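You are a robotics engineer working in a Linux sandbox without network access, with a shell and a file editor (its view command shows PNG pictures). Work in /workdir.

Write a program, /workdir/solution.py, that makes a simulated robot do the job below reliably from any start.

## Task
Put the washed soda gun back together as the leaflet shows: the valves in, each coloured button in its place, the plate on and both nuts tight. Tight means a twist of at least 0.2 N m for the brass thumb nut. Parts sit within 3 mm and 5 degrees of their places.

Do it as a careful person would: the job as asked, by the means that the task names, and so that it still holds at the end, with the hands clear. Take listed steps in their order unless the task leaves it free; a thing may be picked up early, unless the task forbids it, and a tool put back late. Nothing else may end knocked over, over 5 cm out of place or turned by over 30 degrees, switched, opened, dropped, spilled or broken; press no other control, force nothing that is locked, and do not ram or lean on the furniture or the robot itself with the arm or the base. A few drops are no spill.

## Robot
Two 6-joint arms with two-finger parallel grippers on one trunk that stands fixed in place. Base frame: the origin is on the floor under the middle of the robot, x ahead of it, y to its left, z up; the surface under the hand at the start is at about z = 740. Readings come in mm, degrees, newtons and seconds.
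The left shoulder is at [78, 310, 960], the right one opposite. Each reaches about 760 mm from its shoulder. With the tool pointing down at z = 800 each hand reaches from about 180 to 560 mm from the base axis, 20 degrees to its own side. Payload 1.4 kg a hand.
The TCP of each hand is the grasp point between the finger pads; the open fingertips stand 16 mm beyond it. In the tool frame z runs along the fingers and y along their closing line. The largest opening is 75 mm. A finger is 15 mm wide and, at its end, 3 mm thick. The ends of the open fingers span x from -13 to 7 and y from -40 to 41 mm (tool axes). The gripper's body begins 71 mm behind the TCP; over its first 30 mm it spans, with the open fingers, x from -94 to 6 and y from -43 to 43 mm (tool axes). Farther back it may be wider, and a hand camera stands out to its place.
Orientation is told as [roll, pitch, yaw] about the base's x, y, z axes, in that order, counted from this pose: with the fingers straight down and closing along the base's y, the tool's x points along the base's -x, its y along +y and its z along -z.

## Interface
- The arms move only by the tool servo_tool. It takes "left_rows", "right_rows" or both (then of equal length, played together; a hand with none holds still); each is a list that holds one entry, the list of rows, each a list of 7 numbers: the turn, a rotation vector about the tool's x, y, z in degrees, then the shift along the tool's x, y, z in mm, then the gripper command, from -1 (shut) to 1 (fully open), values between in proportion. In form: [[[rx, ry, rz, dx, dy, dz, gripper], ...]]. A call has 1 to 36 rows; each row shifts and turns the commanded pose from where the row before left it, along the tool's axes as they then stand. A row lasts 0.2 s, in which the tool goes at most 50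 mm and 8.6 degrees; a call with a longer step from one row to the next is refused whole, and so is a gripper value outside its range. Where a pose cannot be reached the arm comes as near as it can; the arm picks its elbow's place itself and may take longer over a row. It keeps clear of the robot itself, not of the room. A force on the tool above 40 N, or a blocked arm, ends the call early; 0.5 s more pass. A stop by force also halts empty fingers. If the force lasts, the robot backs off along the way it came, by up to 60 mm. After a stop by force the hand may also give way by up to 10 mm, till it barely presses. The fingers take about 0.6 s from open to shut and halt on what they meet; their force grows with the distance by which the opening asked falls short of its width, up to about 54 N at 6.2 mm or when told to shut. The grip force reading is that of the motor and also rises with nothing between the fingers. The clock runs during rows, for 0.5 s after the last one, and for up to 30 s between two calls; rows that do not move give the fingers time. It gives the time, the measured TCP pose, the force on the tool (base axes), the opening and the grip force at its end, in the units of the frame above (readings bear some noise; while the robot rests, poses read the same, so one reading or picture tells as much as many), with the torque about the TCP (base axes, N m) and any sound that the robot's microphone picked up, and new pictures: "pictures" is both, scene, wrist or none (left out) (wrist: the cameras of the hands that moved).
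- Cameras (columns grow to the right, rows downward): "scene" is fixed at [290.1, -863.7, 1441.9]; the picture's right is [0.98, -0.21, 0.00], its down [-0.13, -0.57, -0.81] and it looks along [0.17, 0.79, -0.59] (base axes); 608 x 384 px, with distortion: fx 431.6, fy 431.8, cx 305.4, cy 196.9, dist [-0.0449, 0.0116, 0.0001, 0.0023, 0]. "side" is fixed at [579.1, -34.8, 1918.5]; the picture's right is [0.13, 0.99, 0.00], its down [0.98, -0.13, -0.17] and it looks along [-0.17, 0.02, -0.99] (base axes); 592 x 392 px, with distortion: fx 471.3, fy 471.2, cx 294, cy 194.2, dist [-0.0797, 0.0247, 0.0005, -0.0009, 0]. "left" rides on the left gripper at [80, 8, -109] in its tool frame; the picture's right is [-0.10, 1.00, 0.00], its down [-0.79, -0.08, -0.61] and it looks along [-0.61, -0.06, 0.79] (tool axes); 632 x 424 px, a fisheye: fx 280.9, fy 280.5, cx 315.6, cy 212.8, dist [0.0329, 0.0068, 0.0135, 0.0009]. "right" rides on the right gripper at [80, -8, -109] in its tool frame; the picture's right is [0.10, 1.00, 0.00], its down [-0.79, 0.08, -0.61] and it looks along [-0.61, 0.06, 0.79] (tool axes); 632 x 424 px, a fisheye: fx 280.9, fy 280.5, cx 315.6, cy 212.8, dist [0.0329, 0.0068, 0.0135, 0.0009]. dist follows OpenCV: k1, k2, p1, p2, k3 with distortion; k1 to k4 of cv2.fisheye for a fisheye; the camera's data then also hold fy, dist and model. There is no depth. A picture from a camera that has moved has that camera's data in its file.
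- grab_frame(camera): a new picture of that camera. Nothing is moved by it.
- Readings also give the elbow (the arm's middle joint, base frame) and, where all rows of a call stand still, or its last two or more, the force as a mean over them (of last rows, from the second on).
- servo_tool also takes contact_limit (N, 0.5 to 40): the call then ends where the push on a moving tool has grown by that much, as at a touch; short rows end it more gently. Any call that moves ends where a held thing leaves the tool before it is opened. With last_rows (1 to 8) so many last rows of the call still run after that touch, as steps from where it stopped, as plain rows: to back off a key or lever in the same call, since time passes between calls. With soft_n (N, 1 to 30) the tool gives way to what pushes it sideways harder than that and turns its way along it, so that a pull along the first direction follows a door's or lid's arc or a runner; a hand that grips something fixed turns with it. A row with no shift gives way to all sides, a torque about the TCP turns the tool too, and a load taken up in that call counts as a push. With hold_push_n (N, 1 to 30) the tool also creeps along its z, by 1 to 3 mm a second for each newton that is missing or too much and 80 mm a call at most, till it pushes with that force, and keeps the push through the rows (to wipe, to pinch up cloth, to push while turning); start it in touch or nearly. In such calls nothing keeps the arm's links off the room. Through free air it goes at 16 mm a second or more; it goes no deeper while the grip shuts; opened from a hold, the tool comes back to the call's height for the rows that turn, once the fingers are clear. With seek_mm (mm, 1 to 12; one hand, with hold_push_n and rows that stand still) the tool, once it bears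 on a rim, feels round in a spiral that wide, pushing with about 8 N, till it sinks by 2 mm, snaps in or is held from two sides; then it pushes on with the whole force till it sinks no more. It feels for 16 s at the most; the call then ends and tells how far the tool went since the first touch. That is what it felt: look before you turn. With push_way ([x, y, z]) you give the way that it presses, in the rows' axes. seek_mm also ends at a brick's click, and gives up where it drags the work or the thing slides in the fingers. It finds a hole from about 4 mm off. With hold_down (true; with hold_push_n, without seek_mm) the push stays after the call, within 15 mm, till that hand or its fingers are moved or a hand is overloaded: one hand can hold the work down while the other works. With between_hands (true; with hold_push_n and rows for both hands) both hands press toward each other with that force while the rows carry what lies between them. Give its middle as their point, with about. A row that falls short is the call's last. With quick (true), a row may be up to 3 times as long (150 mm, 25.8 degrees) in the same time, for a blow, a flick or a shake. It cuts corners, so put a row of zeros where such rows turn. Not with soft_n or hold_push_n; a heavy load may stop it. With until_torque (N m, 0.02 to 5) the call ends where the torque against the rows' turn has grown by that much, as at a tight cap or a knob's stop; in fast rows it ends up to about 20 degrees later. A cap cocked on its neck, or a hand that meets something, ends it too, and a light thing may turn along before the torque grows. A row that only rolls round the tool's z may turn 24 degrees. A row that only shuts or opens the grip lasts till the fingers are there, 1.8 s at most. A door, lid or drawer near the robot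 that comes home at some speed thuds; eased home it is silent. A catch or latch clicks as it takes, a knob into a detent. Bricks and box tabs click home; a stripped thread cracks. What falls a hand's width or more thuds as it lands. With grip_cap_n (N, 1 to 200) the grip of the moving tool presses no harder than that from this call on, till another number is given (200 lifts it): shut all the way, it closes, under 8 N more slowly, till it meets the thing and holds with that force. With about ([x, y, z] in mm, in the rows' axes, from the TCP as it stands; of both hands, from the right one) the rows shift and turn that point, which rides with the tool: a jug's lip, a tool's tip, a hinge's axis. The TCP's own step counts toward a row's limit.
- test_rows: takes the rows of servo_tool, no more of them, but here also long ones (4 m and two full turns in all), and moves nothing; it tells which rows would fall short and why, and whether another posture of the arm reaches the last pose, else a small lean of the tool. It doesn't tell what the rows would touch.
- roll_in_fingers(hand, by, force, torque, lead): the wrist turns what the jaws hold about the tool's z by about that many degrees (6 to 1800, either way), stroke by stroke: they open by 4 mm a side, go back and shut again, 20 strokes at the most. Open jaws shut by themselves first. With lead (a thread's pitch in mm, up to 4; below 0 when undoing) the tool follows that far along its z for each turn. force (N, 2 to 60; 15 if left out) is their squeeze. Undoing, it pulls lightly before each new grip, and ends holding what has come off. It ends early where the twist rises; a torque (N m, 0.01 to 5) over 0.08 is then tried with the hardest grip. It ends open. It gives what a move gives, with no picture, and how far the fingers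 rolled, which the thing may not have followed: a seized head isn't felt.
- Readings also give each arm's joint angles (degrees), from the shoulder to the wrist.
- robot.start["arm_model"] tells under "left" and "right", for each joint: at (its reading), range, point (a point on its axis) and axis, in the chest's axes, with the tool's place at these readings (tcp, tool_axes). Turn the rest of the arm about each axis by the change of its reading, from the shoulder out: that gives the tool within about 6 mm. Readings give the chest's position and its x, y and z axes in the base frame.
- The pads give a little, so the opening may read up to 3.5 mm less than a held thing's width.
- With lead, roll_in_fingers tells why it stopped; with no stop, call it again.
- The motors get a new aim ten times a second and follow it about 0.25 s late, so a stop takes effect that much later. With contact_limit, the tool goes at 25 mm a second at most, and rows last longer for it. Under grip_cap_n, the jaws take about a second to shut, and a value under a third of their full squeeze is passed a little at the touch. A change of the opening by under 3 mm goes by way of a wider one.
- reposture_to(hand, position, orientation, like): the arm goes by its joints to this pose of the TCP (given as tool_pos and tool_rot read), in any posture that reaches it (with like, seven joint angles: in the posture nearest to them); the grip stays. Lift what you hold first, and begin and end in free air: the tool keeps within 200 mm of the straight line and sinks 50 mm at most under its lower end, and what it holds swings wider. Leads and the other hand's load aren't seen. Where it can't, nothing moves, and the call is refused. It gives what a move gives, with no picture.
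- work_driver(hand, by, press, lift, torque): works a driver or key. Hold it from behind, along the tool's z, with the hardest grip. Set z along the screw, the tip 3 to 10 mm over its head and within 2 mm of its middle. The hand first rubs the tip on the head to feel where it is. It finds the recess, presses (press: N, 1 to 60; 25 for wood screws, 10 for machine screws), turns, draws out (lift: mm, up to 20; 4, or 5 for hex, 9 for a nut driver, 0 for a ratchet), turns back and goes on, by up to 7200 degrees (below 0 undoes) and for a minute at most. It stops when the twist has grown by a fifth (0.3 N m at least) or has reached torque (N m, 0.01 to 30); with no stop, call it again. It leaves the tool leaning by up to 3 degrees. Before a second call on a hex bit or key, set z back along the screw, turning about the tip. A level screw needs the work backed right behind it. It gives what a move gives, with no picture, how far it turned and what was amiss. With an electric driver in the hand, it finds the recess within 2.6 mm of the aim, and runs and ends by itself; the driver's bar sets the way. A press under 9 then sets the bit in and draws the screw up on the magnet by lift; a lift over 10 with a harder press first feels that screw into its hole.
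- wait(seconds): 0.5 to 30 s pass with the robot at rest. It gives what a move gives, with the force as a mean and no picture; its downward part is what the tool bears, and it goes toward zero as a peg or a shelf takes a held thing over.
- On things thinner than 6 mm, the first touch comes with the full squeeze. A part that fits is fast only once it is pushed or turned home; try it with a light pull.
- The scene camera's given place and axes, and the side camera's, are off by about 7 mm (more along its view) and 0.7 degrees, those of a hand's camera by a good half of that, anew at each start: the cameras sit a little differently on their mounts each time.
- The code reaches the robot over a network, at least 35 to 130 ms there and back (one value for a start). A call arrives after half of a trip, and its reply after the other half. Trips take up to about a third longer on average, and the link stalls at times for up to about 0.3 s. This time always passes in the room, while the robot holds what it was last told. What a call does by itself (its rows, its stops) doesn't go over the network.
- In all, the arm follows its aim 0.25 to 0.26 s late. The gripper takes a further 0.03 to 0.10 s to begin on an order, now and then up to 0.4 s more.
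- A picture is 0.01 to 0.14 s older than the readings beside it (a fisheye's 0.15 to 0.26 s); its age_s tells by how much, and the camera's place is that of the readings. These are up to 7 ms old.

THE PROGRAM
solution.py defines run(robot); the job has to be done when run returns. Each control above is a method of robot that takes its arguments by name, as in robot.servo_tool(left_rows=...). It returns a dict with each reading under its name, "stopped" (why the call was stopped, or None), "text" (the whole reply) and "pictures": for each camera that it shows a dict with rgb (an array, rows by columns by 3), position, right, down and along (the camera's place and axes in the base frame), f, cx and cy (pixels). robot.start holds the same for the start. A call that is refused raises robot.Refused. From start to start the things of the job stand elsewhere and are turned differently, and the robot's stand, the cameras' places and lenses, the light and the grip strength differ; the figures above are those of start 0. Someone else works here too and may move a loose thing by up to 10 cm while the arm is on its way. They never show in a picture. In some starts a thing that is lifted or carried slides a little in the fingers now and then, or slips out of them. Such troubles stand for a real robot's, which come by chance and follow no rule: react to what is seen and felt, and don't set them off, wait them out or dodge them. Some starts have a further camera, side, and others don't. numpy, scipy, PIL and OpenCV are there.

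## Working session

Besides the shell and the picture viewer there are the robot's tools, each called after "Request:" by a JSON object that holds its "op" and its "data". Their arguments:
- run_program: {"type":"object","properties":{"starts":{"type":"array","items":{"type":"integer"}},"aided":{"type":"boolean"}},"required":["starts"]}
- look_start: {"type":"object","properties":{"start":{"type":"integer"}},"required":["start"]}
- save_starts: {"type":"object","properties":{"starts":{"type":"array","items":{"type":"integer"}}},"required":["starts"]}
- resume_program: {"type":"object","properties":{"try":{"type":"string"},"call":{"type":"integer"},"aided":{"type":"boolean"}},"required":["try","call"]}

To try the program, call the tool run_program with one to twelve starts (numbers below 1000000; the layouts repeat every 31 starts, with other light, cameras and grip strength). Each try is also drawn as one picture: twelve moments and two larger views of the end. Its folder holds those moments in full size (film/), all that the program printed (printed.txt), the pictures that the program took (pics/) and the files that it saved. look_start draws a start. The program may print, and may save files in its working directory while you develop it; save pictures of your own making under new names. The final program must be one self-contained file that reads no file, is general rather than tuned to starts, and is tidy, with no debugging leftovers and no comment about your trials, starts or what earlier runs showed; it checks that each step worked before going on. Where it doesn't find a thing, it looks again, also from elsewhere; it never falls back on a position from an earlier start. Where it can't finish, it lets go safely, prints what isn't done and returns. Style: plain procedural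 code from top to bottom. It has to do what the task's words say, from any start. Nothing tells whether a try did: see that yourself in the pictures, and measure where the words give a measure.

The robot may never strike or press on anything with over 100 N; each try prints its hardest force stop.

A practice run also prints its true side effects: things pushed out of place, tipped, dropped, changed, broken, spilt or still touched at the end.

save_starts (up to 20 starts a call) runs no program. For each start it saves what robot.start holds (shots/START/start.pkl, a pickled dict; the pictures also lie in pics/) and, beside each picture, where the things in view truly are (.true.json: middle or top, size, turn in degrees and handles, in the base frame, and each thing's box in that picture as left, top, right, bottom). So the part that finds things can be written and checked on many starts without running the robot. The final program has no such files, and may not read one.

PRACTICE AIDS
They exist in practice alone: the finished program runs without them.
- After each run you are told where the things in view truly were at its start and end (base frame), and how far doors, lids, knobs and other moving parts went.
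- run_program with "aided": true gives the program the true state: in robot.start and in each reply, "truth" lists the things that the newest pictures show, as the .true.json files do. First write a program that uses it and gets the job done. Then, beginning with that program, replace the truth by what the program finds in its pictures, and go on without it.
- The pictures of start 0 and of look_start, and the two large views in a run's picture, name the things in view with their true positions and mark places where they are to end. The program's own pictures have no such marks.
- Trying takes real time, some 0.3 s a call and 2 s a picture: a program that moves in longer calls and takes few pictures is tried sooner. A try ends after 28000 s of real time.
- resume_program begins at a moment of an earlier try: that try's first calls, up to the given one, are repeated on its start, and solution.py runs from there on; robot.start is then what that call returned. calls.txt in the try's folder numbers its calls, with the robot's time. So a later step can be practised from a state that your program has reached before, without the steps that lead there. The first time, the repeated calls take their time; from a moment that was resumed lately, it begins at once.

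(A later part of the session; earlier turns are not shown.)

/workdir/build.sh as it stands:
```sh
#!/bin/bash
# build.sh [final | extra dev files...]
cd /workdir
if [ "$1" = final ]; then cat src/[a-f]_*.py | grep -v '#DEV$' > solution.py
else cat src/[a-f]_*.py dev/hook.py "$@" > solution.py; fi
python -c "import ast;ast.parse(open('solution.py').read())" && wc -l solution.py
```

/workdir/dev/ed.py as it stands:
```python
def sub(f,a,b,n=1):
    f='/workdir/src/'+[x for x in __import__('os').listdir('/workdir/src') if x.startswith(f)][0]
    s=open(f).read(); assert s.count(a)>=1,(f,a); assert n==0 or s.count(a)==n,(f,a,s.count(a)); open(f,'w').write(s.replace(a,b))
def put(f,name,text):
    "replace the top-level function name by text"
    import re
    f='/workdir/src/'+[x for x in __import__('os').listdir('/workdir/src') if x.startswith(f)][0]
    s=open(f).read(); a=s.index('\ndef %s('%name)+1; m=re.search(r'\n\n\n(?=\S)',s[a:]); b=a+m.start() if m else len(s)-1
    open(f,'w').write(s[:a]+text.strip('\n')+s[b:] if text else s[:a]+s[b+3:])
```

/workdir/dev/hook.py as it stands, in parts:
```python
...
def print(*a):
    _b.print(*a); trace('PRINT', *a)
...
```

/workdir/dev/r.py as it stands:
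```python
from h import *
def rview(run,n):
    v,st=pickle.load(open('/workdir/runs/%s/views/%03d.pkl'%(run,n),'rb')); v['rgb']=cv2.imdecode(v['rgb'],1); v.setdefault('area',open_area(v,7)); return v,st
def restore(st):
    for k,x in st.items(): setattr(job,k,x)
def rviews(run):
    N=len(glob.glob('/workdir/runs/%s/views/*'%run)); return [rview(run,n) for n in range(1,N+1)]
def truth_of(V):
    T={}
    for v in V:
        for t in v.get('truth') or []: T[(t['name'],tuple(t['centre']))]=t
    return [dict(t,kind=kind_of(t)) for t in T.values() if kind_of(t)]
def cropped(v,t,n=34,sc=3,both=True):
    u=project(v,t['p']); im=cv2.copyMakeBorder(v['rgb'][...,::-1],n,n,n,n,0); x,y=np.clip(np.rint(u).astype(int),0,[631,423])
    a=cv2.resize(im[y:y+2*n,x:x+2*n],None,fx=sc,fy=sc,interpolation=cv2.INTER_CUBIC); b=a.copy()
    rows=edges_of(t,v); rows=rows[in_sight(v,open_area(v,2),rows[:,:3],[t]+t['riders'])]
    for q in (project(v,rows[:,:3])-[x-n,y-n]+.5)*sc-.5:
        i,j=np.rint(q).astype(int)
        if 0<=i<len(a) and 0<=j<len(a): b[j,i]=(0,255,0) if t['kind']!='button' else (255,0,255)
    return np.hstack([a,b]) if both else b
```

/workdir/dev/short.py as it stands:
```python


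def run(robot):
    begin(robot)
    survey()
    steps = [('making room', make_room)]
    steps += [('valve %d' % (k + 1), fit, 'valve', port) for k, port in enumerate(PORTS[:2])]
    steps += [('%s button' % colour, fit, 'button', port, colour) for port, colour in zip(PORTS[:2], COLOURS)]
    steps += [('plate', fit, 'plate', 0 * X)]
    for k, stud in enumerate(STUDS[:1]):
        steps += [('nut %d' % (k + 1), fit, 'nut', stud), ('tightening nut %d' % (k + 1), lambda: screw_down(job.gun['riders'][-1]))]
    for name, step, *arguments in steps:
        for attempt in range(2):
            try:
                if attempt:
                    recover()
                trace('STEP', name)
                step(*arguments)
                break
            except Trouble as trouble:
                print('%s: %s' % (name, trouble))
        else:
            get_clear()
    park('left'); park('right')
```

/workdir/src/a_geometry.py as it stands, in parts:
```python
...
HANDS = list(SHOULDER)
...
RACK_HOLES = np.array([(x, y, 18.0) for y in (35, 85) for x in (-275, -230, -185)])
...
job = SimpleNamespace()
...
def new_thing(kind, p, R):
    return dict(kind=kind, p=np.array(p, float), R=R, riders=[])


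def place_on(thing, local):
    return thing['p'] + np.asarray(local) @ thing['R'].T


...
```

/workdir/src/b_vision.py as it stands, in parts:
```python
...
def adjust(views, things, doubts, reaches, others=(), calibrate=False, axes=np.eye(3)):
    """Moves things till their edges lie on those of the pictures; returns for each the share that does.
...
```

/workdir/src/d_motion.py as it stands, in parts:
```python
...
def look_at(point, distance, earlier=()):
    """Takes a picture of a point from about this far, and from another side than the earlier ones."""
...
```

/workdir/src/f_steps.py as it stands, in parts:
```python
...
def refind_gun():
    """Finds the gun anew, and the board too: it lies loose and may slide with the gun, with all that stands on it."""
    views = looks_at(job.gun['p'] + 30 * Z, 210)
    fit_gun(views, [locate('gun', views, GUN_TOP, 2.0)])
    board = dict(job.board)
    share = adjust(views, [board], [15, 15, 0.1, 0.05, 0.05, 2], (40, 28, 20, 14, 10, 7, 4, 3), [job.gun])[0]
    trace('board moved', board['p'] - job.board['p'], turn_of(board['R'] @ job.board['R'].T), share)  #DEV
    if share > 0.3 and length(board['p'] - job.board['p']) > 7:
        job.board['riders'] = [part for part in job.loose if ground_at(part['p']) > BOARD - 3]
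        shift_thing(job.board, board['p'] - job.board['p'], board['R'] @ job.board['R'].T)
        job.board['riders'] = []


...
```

```bash
cd /workdir/dev; python - <<'EOF'
from ed import *
sub('f',"""    board = dict(job.board)
    share = adjust(views, [board],""","""    board, rack = dict(job.board), look_at(place_on(job.board, RACK_HOLES.mean(0)), 230)
    share = adjust(views + [rack] * bool(rack), [board],""")
EOF
cat > f9.py <<'EOF'
from r import *
import h; h.trace=lambda *a:None
v,st=rview('022_start6',23); restore(st); job.wall = new_thing('wall', place_on(job.board, -790 * X), job.board['R']); job.lag={k:np.zeros(3) for k in HANDS}
h.travel=lambda hand,p,R,w:hand
for z,d in ((868,210),(760,185)):
  for x in range(250,760,70):
    row=''
    for y in range(-450,500,75):
        job.gun['p']=np.array([x,y,838.]) if z>800 else np.array([450,-800,838.])
        row+=(h.look_at(np.array([x,y,z],float),d) or '.')[0]
    print(z,x,row)
EOF
python f9.py; cd ..; ./build.sh dev/short.py
```

```text
868 250 rrrllllllllll
868 320 rrrrlllllllll
868 390 rrrrrllllllll
868 460 rrrrrllllllll
868 530 rrrrrrlllllll
868 600 rrrrrrlllllll
868 670 rrrrrrlllllll
868 740 rrrrrrlllllll
760 250 rrlllllllllll
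760 320 rrrllllllllll
760 390 rrrllllllllll
760 460 rrrrlllllllll
760 530 rrrrrllllllll
760 600 rrrrrrlllllll
760 670 rrrrrrlllllll
760 740 rrrrrrlllllll
1810 solution.py
```

Request:
{"op": "run_program", "data": {"starts": [0,1,2,6,9,11,12,15], "aided": true}}

```text
start 0: the program ran to its end; ended at 1129 s after 674 calls; force stops 0; side effects: none; picture: runs/025_start0/film.png
truly, at the start (base frame, mm): soda gun body middle [488.0, 63.0, 805.0], turned -90.0 degrees; gun valve middle [257.0, 177.0, 753.0], turned 56.0 degrees; blue gun button middle [401.0, 66.0, 758.0], turned 94.0 degrees; gun valve middle [578.0, 234.0, 753.0], turned -150.0 degrees; brown gun button middle [314.0, -205.0, 758.0], turned 45.0 degrees; gun valve middle [555.0, 91.0, 763.0], turned -11.0 degrees; yellow gun button middle [557.0, -229.0, 758.0], turned 128.0 degrees; gun valve middle [573.0, 410.0, 745.0], turned -5.0 degrees; green gun button middle [300.0, -24.0, 758.0], turned 55.0 degrees; gun valve middle [363.0, 10.0, 763.0], turned 171.0 degrees; red gun button middle [284.0, -67.0, 758.0], turned 156.0 degrees; gun valve middle [559.0, 185.0, 763.0], turned 4.0 degrees; orange gun button middle [492.0, -308.0, 748.0], turned 2.0 degrees; button plate middle [353.0, 216.0, 761.0], turned -90.0 degrees; brass thumb nut middle [444.0, 219.0, 761.0], turned -23.0 degrees; brass thumb nut middle [373.0, -156.0, 761.0], turned -133.0 degrees
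truly, at the end (base frame, mm): soda gun body middle [404.0, -12.0, 805.0], turned -96.0 degrees; gun valve middle [424.0, 41.0, 834.0], turned 70.0 degrees; blue gun button middle [424.0, 41.0, 847.0], turned 81.0 degrees; gun valve middle [578.0, 234.0, 753.0], turned -150.0 degrees; brown gun button middle [420.0, 13.0, 847.0], turned 70.0 degrees; gun valve middle [555.0, 91.0, 763.0], turned -11.0 degrees; yellow gun button middle [557.0, -229.0, 758.0], turned 128.0 degrees; gun valve middle [573.0, 410.0, 745.0], turned -5.0 degrees; green gun button middle [300.0, -24.0, 758.0], turned 55.0 degrees; red gun button middle [284.0, -67.0, 758.0], turned 156.0 degrees; gun valve middle [559.0, 185.0, 763.0], turned 4.0 degrees; orange gun button middle [492.0, -308.0, 748.0], turned 2.0 degrees; button plate middle [349.0, 218.0, 761.0], turned -89.0 degrees; brass thumb nut middle [444.0, 219.0, 761.0], turned -23.0 degrees; brass thumb nut middle [413.0, 72.0, 857.0], turned -158.0 degrees; blue parts board middle [423.0, 66.0, 754.0], turned -90.0 degrees
plate: the gun is not where it was
plate: the gun is not where it was

start 1: the program ran to its end; ended at 1374 s after 977 calls; force stops 0; side effects: none; picture: runs/025_start1/film.png
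truly, at the start (base frame, mm): soda gun body middle [543.0, 17.0, 805.0], turned 100.0 degrees; gun valve middle [520.0, 324.0, 763.0], turned -108.0 degrees; blue gun button middle [499.0, -187.0, 758.0], turned 159.0 degrees; gun valve middle [651.0, -5.0, 753.0], turned -20.0 degrees; brown gun button middle [638.0, 106.0, 748.0], turned -146.0 degrees; gun valve middle [326.0, 105.0, 763.0], turned -18.0 degrees; yellow gun button middle [411.0, -10.0, 758.0], turned -50.0 degrees; gun valve middle [338.0, 19.0, 763.0], turned 62.0 degrees; green gun button middle [542.0, -358.0, 748.0], turned 169.0 degrees; gun valve middle [590.0, 339.0, 753.0], turned -106.0 degrees; red gun button middle [457.0, -189.0, 758.0], turned -5.0 degrees; gun valve middle [349.0, -88.0, 763.0], turned 12.0 degrees; orange gun button middle [356.0, 58.0, 758.0], turned 158.0 degrees; button plate middle [400.0, 155.0, 761.0], turned -90.0 degrees; brass thumb nut middle [420.0, -384.0, 751.0], turned 112.0 degrees; brass thumb nut middle [482.0, -395.0, 751.0], turned -179.0 degrees
truly, at the end (base frame, mm): soda gun body middle [461.0, 7.0, 805.0], turned 59.0 degrees; gun valve middle [520.0, 324.0, 763.0], turned -108.0 degrees; blue gun button middle [420.0, -33.0, 847.0], turned 175.0 degrees; gun valve middle [651.0, -5.0, 753.0], turned -20.0 degrees; brown gun button middle [435.0, -9.0, 847.0], turned -166.0 degrees; gun valve middle [420.0, -33.0, 834.0], turned -38.0 degrees; yellow gun button middle [424.0, -278.0, 758.0], turned -95.0 degrees; gun valve middle [338.0, 20.0, 763.0], turned 62.0 degrees; green gun button middle [542.0, -358.0, 748.0], turned 169.0 degrees; gun valve middle [590.0, 339.0, 753.0], turned -105.0 degrees; red gun button middle [456.0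, -189.0, 758.0], turned -5.0 degrees; gun valve middle [435.0, -9.0, 834.0], turned 14.0 degrees; orange gun button middle [356.0, 58.0, 758.0], turned 158.0 degrees; button plate middle [402.0, 157.0, 761.0], turned -90.0 degrees; brass thumb nut middle [417.0, -66.0, 857.0], turned 155.0 degrees; brass thumb nut middle [482.0, -395.0, 751.0], turned -179.0 degrees
plate: the plate sits badly in the fingers
plate: the plate sits badly in the fingers

start 2: the program ran to its end; ended at 2312 s after 1537 calls; force stops 0; side effects: none; picture: runs/025_start2/film.png
truly, at the start (base frame, mm): soda gun body middle [535.0, 153.0, 805.0], turned -90.0 degrees; gun valve middle [604.0, 162.0, 763.0], turned -45.0 degrees; blue gun button middle [353.0, -13.0, 758.0], turned 165.0 degrees; gun valve middle [602.0, 124.0, 763.0], turned 0.0 degrees; brown gun button middle [420.0, -147.0, 758.0], turned 87.0 degrees; gun valve middle [482.0, 475.0, 763.0], turned -152.0 degrees; yellow gun button middle [465.0, -125.0, 758.0], turned 119.0 degrees; gun valve middle [591.0, 459.0, 763.0], turned 111.0 degrees; green gun button middle [569.0, -172.0, 758.0], turned 158.0 degrees; gun valve middle [321.0, 137.0, 763.0], turned 87.0 degrees; red gun button middle [542.0, -217.0, 748.0], turned -35.0 degrees; gun valve middle [634.0, 383.0, 753.0], turned 2.0 degrees; orange gun button middle [454.0, 87.0, 758.0], turned 79.0 degrees; button plate middle [400.0, 305.0, 761.0], turned -90.0 degrees; brass thumb nut middle [356.0, -64.0, 761.0], turned 163.0 degrees; brass thumb nut middle [455.0, 164.0, 761.0], turned 67.0 degrees
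truly, at the end (base frame, mm): soda gun body middle [459.0, 40.0, 805.0], turned -57.0 degrees; gun valve middle [603.0, 164.0, 763.0], turned -45.0 degrees; blue gun button middle [520.0, 150.0, 758.0], turned -11.0 degrees; gun valve middle [601.0, 126.0, 763.0], turned -1.0 degrees; brown gun button middle [464.0, 57.0, 847.0], turned 33.0 degrees; gun valve middle [456.0, 71.0, 834.0], turned 164.0 degrees; yellow gun button middle [386.0, -105.0, 758.0], turned 107.0 degrees; gun valve middle [590.0, 461.0, 763.0], turned 111.0 degrees; green gun button middle [567.0, -170.0, 758.0], turned 158.0 degrees; gun valve middle [441.0, 93.0, 834.0], turned 50.0 degrees; red gun button middle [542.0, -217.0, 748.0], turned -35.0 degrees; gun valve middle [634.0, 383.0, 753.0], turned 2.0 degrees; orange gun button middle [342.0, -144.0, 758.0], turned 54.0 degrees; button plate middle [392.0, 309.0, 761.0], turned -90.0 degrees; brass thumb nut middle [494.0, 235.0, 761.0], turned -150.0 degrees; brass thumb nut middle [413.0, 111.0, 857.0], turned 52.0 degrees
brown button: the gun is not where it was
brown button: the button is not in sight
plate: the gun is not where it was
plate: the gun is not where it was
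nut 1: the gun is not where it was
tightening nut 1: stopped in row 2 (left hand): the held thing left the tool; the commanded pose is now the measured one
tightening nut 1: stopped in row 2 (left hand): the held thing left the tool; the commanded pose is now the measured one

start 6: the program ran to its end; ended at 1619 s after 411 calls; force stops 0; side effects: none; picture: runs/025_start6/film.png
truly, at the start (base frame, mm): soda gun body middle [590.0, -19.0, 804.0], turned -174.0 degrees; gun valve middle [637.0, 344.0, 753.0], turned 95.0 degrees; blue gun button middle [554.0, -348.0, 748.0], turned -142.0 degrees; gun valve middle [510.0, 228.0, 763.0], turned 56.0 degrees; brown gun button middle [576.0, -127.0, 758.0], turned 10.0 degrees; gun valve middle [630.0, 311.0, 763.0], turned 115.0 degrees; yellow gun button middle [416.0, -118.0, 758.0], turned 130.0 degrees; gun valve middle [612.0, 99.0, 763.0], turned -152.0 degrees; green gun button middle [542.0, -188.0, 758.0], turned -35.0 degrees; gun valve middle [683.0, 254.0, 753.0], turned -90.0 degrees; red gun button middle [387.0, -222.0, 758.0], turned 109.0 degrees; gun valve middle [391.0, 253.0, 763.0], turned 164.0 degrees; orange gun button middle [504.0, -132.0, 758.0], turned 115.0 degrees; button plate middle [443.0, 157.0, 761.0], turned -90.0 degrees; brass thumb nut middle [454.0, -232.0, 761.0], turned -132.0 degrees; brass thumb nut middle [387.0, -72.0, 761.0], turned -98.0 degrees
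truly, at the end (base frame, mm): soda gun body middle [416.0, 32.0, 805.0], turned 169.0 degrees; gun valve middle [637.0, 344.0, 753.0], turned 95.0 degrees; blue gun button middle [621.0, -277.0, 748.0], turned -141.0 degrees; brown gun button middle [441.0, -108.0, 758.0], turned 2.0 degrees; gun valve middle [551.0, 319.0, 763.0], turned 107.0 degrees; yellow gun button middle [284.0, -78.0, 758.0], turned 123.0 degrees; gun valve middle [441.0, 13.0, 834.0], turned -176.0 degrees; green gun button middle [468.0, 7.0, 847.0], turned -29.0 degrees; gun valve middle [683.0, 254.0, 753.0], turned -90.0 degrees; red gun button middle [242.0, -178.0, 758.0], turned 102.0 degrees; gun valve middle [307.0, 293.0, 763.0], turned 156.0 degrees; orange gun button middle [369.0, -104.0, 758.0], turned 108.0 degrees; button plate middle [354.0, 192.0, 761.0], turned -96.0 degrees; brass thumb nut middle [306.0, -196.0, 761.0], turned -139.0 degrees; brass thumb nut middle [260.0, -29.0, 761.0], turned -106.0 degrees; door lever middle [139.0, 672.0, 1021.0], turned to -0.0 degrees (shut 0.0, open 40.0)
truly, parts that move: door lever turns from 0 (shut) to 40 (open) degrees: -0 at the start, -0 to -0 on the way, -0 at the end
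valve 1: a valve is not as it was
valve 2: a valve is not as it was
blue button: a button is not as it was
brown button: a button is not as it was
brown button: a button is out of reach
plate: the gun is not where it was
plate: the gun is not where it was
nut 1: a nut is not as it was
nut 1: a nut is not as it was
tightening nut 1: the fingers did not shut on the thing as they should
tightening nut 1: the fingers did not shut on the thing as they should

start 9: the program ran to its end; ended at 584 s after 223 calls; force stops 0; side effects: none; picture: runs/025_start9/film.png
truly, at the start (base frame, mm): soda gun body middle [515.0, 158.0, 804.0], turned -174.0 degrees; gun valve middle [288.0, 63.0, 763.0], turned 48.0 degrees; blue gun button middle [442.0, -85.0, 758.0], turned -73.0 degrees; gun valve middle [524.0, 387.0, 753.0], turned 79.0 degrees; brown gun button middle [424.0, 61.0, 758.0], turned -158.0 degrees; gun valve middle [340.0, -63.0, 763.0], turned 115.0 degrees; yellow gun button middle [246.0, -45.0, 758.0], turned 60.0 degrees; gun valve middle [350.0, 113.0, 763.0], turned 100.0 degrees; green gun button middle [299.0, 18.0, 758.0], turned 110.0 degrees; gun valve middle [381.0, 358.0, 763.0], turned 71.0 degrees; red gun button middle [506.0, -133.0, 758.0], turned -52.0 degrees; gun valve middle [484.0, -49.0, 763.0], turned 171.0 degrees; orange gun button middle [228.0, 86.0, 758.0], turned 112.0 degrees; button plate middle [300.0, 205.0, 761.0], turned -90.0 degrees; brass thumb nut middle [517.0, 42.0, 761.0], turned 104.0 degrees; brass thumb nut middle [294.0, -267.0, 761.0], turned 55.0 degrees
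truly, at the end (base frame, mm): soda gun body middle [445.0, 77.0, 805.0], turned -119.0 degrees; gun valve middle [471.0, 94.0, 834.0], turned 50.0 degrees; blue gun button middle [484.0, 119.0, 847.0], turned -80.0 degrees; gun valve middle [524.0, 387.0, 753.0], turned 79.0 degrees; brown gun button middle [470.0, 94.0, 847.0], turned 171.0 degrees; gun valve middle [340.0, -63.0, 763.0], turned 115.0 degrees; yellow gun button middle [246.0, -45.0, 758.0], turned 60.0 degrees; gun valve middle [475.0, -241.0, 763.0], turned 41.0 degrees; green gun button middle [299.0, 18.0, 758.0], turned 110.0 degrees; gun valve middle [484.0, 119.0, 834.0], turned 47.0 degrees; red gun button middle [506.0, -133.0, 758.0], turned -52.0 degrees; gun valve middle [484.0, -49.0, 763.0], turned 171.0 degrees; orange gun button middle [228.0, 86.0, 758.0], turned 112.0 degrees; button plate middle [297.0, 205.0, 761.0], turned -92.0 degrees; brass thumb nut middle [379.0, -174.0, 761.0], turned 64.0 degrees; brass thumb nut middle [293.0, -267.0, 761.0], turned 55.0 degrees
making room: the fingers did not shut on the thing as they should
plate: the gun is not where it was
plate: the gun is not where it was
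nut 1: a nut is not as it was
nut 1: left hand out of reach, approached as far as the arm can
tightening nut 1: the fingers did not shut on the thing as they should
tightening nut 1: the fingers did not shut on the thing as they should

start 11: the program ran to its end; ended at 1469 s after 917 calls; force stops 0; side effects: none; picture: runs/025_start11/film.png
truly, at the start (base frame, mm): soda gun body middle [548.0, 69.0, 805.0], turned 93.0 degrees; gun valve middle [406.0, 155.0, 763.0], turned 69.0 degrees; blue gun button middle [334.0, -170.0, 758.0], turned 28.0 degrees; gun valve middle [388.0, 44.0, 763.0], turned 31.0 degrees; brown gun button middle [507.0, -180.0, 758.0], turned 157.0 degrees; gun valve middle [589.0, 369.0, 753.0], turned 168.0 degrees; yellow gun button middle [445.0, 23.0, 758.0], turned 165.0 degrees; gun valve middle [328.0, 330.0, 763.0], turned -163.0 degrees; green gun button middle [353.0, -39.0, 758.0], turned -161.0 degrees; gun valve middle [343.0, 69.0, 763.0], turned -78.0 degrees; red gun button middle [366.0, -271.0, 758.0], turned 65.0 degrees; gun valve middle [415.0, 357.0, 763.0], turned 96.0 degrees; orange gun button middle [293.0, 183.0, 758.0], turned -60.0 degrees; button plate middle [350.0, 205.0, 761.0], turned -90.0 degrees; brass thumb nut middle [310.0, -107.0, 761.0], turned 15.0 degrees; brass thumb nut middle [455.0, -192.0, 761.0], turned 92.0 degrees
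truly, at the end (base frame, mm): soda gun body middle [425.0, 13.0, 805.0], turned 83.0 degrees; gun valve middle [406.0, 155.0, 763.0], turned 69.0 degrees; blue gun button middle [405.0, -41.0, 847.0], turned 41.0 degrees; gun valve middle [347.0, 346.0, 763.0], turned 49.0 degrees; brown gun button middle [382.0, -213.0, 758.0], turned 165.0 degrees; gun valve middle [589.0, 369.0, 753.0], turned 168.0 degrees; yellow gun button middle [408.0, 306.0, 758.0], turned -162.0 degrees; gun valve middle [405.0, -41.0, 834.0], turned 158.0 degrees; green gun button middle [485.0, -307.0, 748.0], turned 155.0 degrees; gun valve middle [343.0, 69.0, 763.0], turned -78.0 degrees; red gun button middle [366.0, -271.0, 758.0], turned 65.0 degrees; gun valve middle [408.0, -13.0, 834.0], turned 58.0 degrees; orange gun button middle [293.0, 183.0, 758.0], turned -60.0 degrees; button plate middle [349.0, 207.0, 761.0], turned -89.0 degrees; brass thumb nut middle [415.0, -72.0, 857.0], turned 3.0 degrees; brass thumb nut middle [455.0, -192.0, 761.0], turned 92.0 degrees
brown button: the button is not seen well in the fingers
brown button: the button is not seen well in the fingers
plate: the plate is not where it was
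plate: the gun is not where it was
tightening nut 1: stopped in row 1 (right hand): the held thing left the tool; the commanded pose is now the measured one

start 12: the program ran to its end; ended at 1377 s after 978 calls; force stops 0; side effects: none; picture: runs/025_start12/film.png
truly, at the start (base frame, mm): soda gun body middle [588.0, 7.0, 802.0], turned 20.0 degrees; gun valve middle [568.0, 175.0, 763.0], turned -1.0 degrees; blue gun button middle [390.0, -197.0, 758.0], turned 127.0 degrees; gun valve middle [491.0, 369.0, 753.0], turned -135.0 degrees; brown gun button middle [255.0, -79.0, 748.0], turned -52.0 degrees; gun valve middle [343.0, 280.0, 763.0], turned -21.0 degrees; yellow gun button middle [410.0, -44.0, 758.0], turned -165.0 degrees; gun valve middle [278.0, 110.0, 763.0], turned -54.0 degrees; green gun button middle [338.0, -251.0, 758.0], turned -27.0 degrees; gun valve middle [385.0, 1.0, 763.0], turned 153.0 degrees; red gun button middle [416.0, 41.0, 758.0], turned -50.0 degrees; gun valve middle [601.0, 260.0, 753.0], turned 160.0 degrees; orange gun button middle [432.0, -138.0, 758.0], turned 153.0 degrees; button plate middle [350.0, 155.0, 761.0], turned -90.0 degrees; brass thumb nut middle [282.0, -238.0, 761.0], turned -45.0 degrees; brass thumb nut middle [393.0, -370.0, 751.0], turned -125.0 degrees
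truly, at the end (base frame, mm): soda gun body middle [456.0, -34.0, 804.0], turned 10.0 degrees; gun valve middle [550.0, 164.0, 763.0], turned -3.0 degrees; blue gun button middle [401.0, -30.0, 847.0], turned -152.0 degrees; gun valve middle [491.0, 369.0, 753.0], turned -135.0 degrees; brown gun button middle [235.0, -78.0, 748.0], turned -65.0 degrees; yellow gun button middle [440.0, 142.0, 758.0], turned -126.0 degrees; gun valve middle [427.0, -25.0, 834.0], turned -86.0 degrees; green gun button middle [308.0, -255.0, 758.0], turned -28.0 degrees; gun valve middle [416.0, -280.0, 763.0], turned 106.0 degrees; red gun button middle [394.0, 35.0, 758.0], turned -51.0 degrees; gun valve middle [601.0, 260.0, 753.0], turned 160.0 degrees; orange gun button middle [405.0, -145.0, 758.0], turned 151.0 degrees; button plate middle [330.0, 153.0, 761.0], turned -88.0 degrees; brass thumb nut middle [372.0, -49.0, 857.0], turned -67.0 degrees; brass thumb nut middle [393.0, -370.0, 751.0], turned -125.0 degrees; soda gun leaflet middle [703.0, -344.0, 873.0], turned -93.0 degrees
truly, parts that move: door lever turns from 0 (shut) to 40 (open) degrees: -0 at the start, -0 to -0 on the way, -0 at the end
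blue button: a button is not as it was
brown button: a button is out of reach
brown button: a button is out of reach
plate: the gun is not where it was
plate: the gun is not where it was

start 15: the program ran to its end; ended at 1017 s after 444 calls; force stops 0; side effects: none; picture: runs/025_start15/film.png
truly, at the start (base frame, mm): soda gun body middle [535.0, 3.0, 805.0], turned -90.0 degrees; gun valve middle [343.0, 195.0, 763.0], turned -32.0 degrees; blue gun button middle [511.0, -287.0, 758.0], turned 72.0 degrees; gun valve middle [475.0, 291.0, 763.0], turned 70.0 degrees; brown gun button middle [401.0, -290.0, 758.0], turned -37.0 degrees; gun valve middle [346.0, -44.0, 763.0], turned -117.0 degrees; yellow gun button middle [453.0, -64.0, 758.0], turned 39.0 degrees; gun valve middle [511.0, 333.0, 763.0], turned -172.0 degrees; green gun button middle [614.0, -52.0, 758.0], turned 160.0 degrees; gun valve middle [431.0, 20.0, 763.0], turned -116.0 degrees; red gun button middle [437.0, -371.0, 748.0], turned -144.0 degrees; gun valve middle [605.0, 236.0, 763.0], turned 169.0 degrees; orange gun button middle [591.0, -362.0, 748.0], turned -14.0 degrees; button plate middle [400.0, 155.0, 761.0], turned -90.0 degrees; brass thumb nut middle [393.0, -212.0, 761.0], turned -179.0 degrees; brass thumb nut middle [313.0, 53.0, 751.0], turned -106.0 degrees
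truly, at the end (base frame, mm): soda gun body middle [424.0, -69.0, 805.0], turned -101.0 degrees; blue gun button middle [447.0, -17.0, 847.0], turned 110.0 degrees; gun valve middle [475.0, 291.0, 763.0], turned 70.0 degrees; brown gun button middle [440.0, -45.0, 846.0], turned 13.0 degrees; gun valve middle [346.0, -44.0, 763.0], turned -117.0 degrees; yellow gun button middle [422.0, 376.0, 748.0], turned 108.0 degrees; gun valve middle [511.0, 333.0, 763.0], turned -172.0 degrees; green gun button middle [614.0, -52.0, 758.0], turned 160.0 degrees; gun valve middle [382.0, 299.0, 763.0], turned -84.0 degrees; red gun button middle [437.0, -371.0, 748.0], turned -144.0 degrees; gun valve middle [605.0, 236.0, 763.0], turned 169.0 degrees; orange gun button middle [591.0, -362.0, 748.0], turned -14.0 degrees; button plate middle [400.0, 158.0, 761.0], turned -88.0 degrees; brass thumb nut middle [461.0, -260.0, 761.0], turned 169.0 degrees; brass thumb nut middle [440.0, 14.0, 857.0], turned -125.0 degrees; door lever middle [89.0, 672.0, 1021.0], turned to -0.0 degrees (shut 0.0, open 40.0)
truly, parts that move: door lever turns from 0 (shut) to 40 (open) degrees: -0 at the start, -0 to -0 on the way, -0 at the end
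valve 2: the valve sits badly in the fingers
valve 2: the valve sits badly in the fingers
brown button: the button is not seen well in the fingers
plate: the plate sits badly in the fingers
plate: the plate sits badly in the fingers
```

```bash
cd /workdir; ls; wc -l src/*.py; ls runs | tail -12
```

```text
__pycache__
build.sh
dev
lg
lst.py
mont.py
pics
runs
shots
solution.py
src
start0
v
  223 src/a_geometry.py
  303 src/b_vision.py
  218 src/c_parts.py
  197 src/d_motion.py
  252 src/e_plan.py
  560 src/f_steps.py
 1753 total
023_start9
024_start0
024_start1
024_start6
025_start0
025_start1
025_start11
025_start12
025_start15
025_start2
025_start6
025_start9
```

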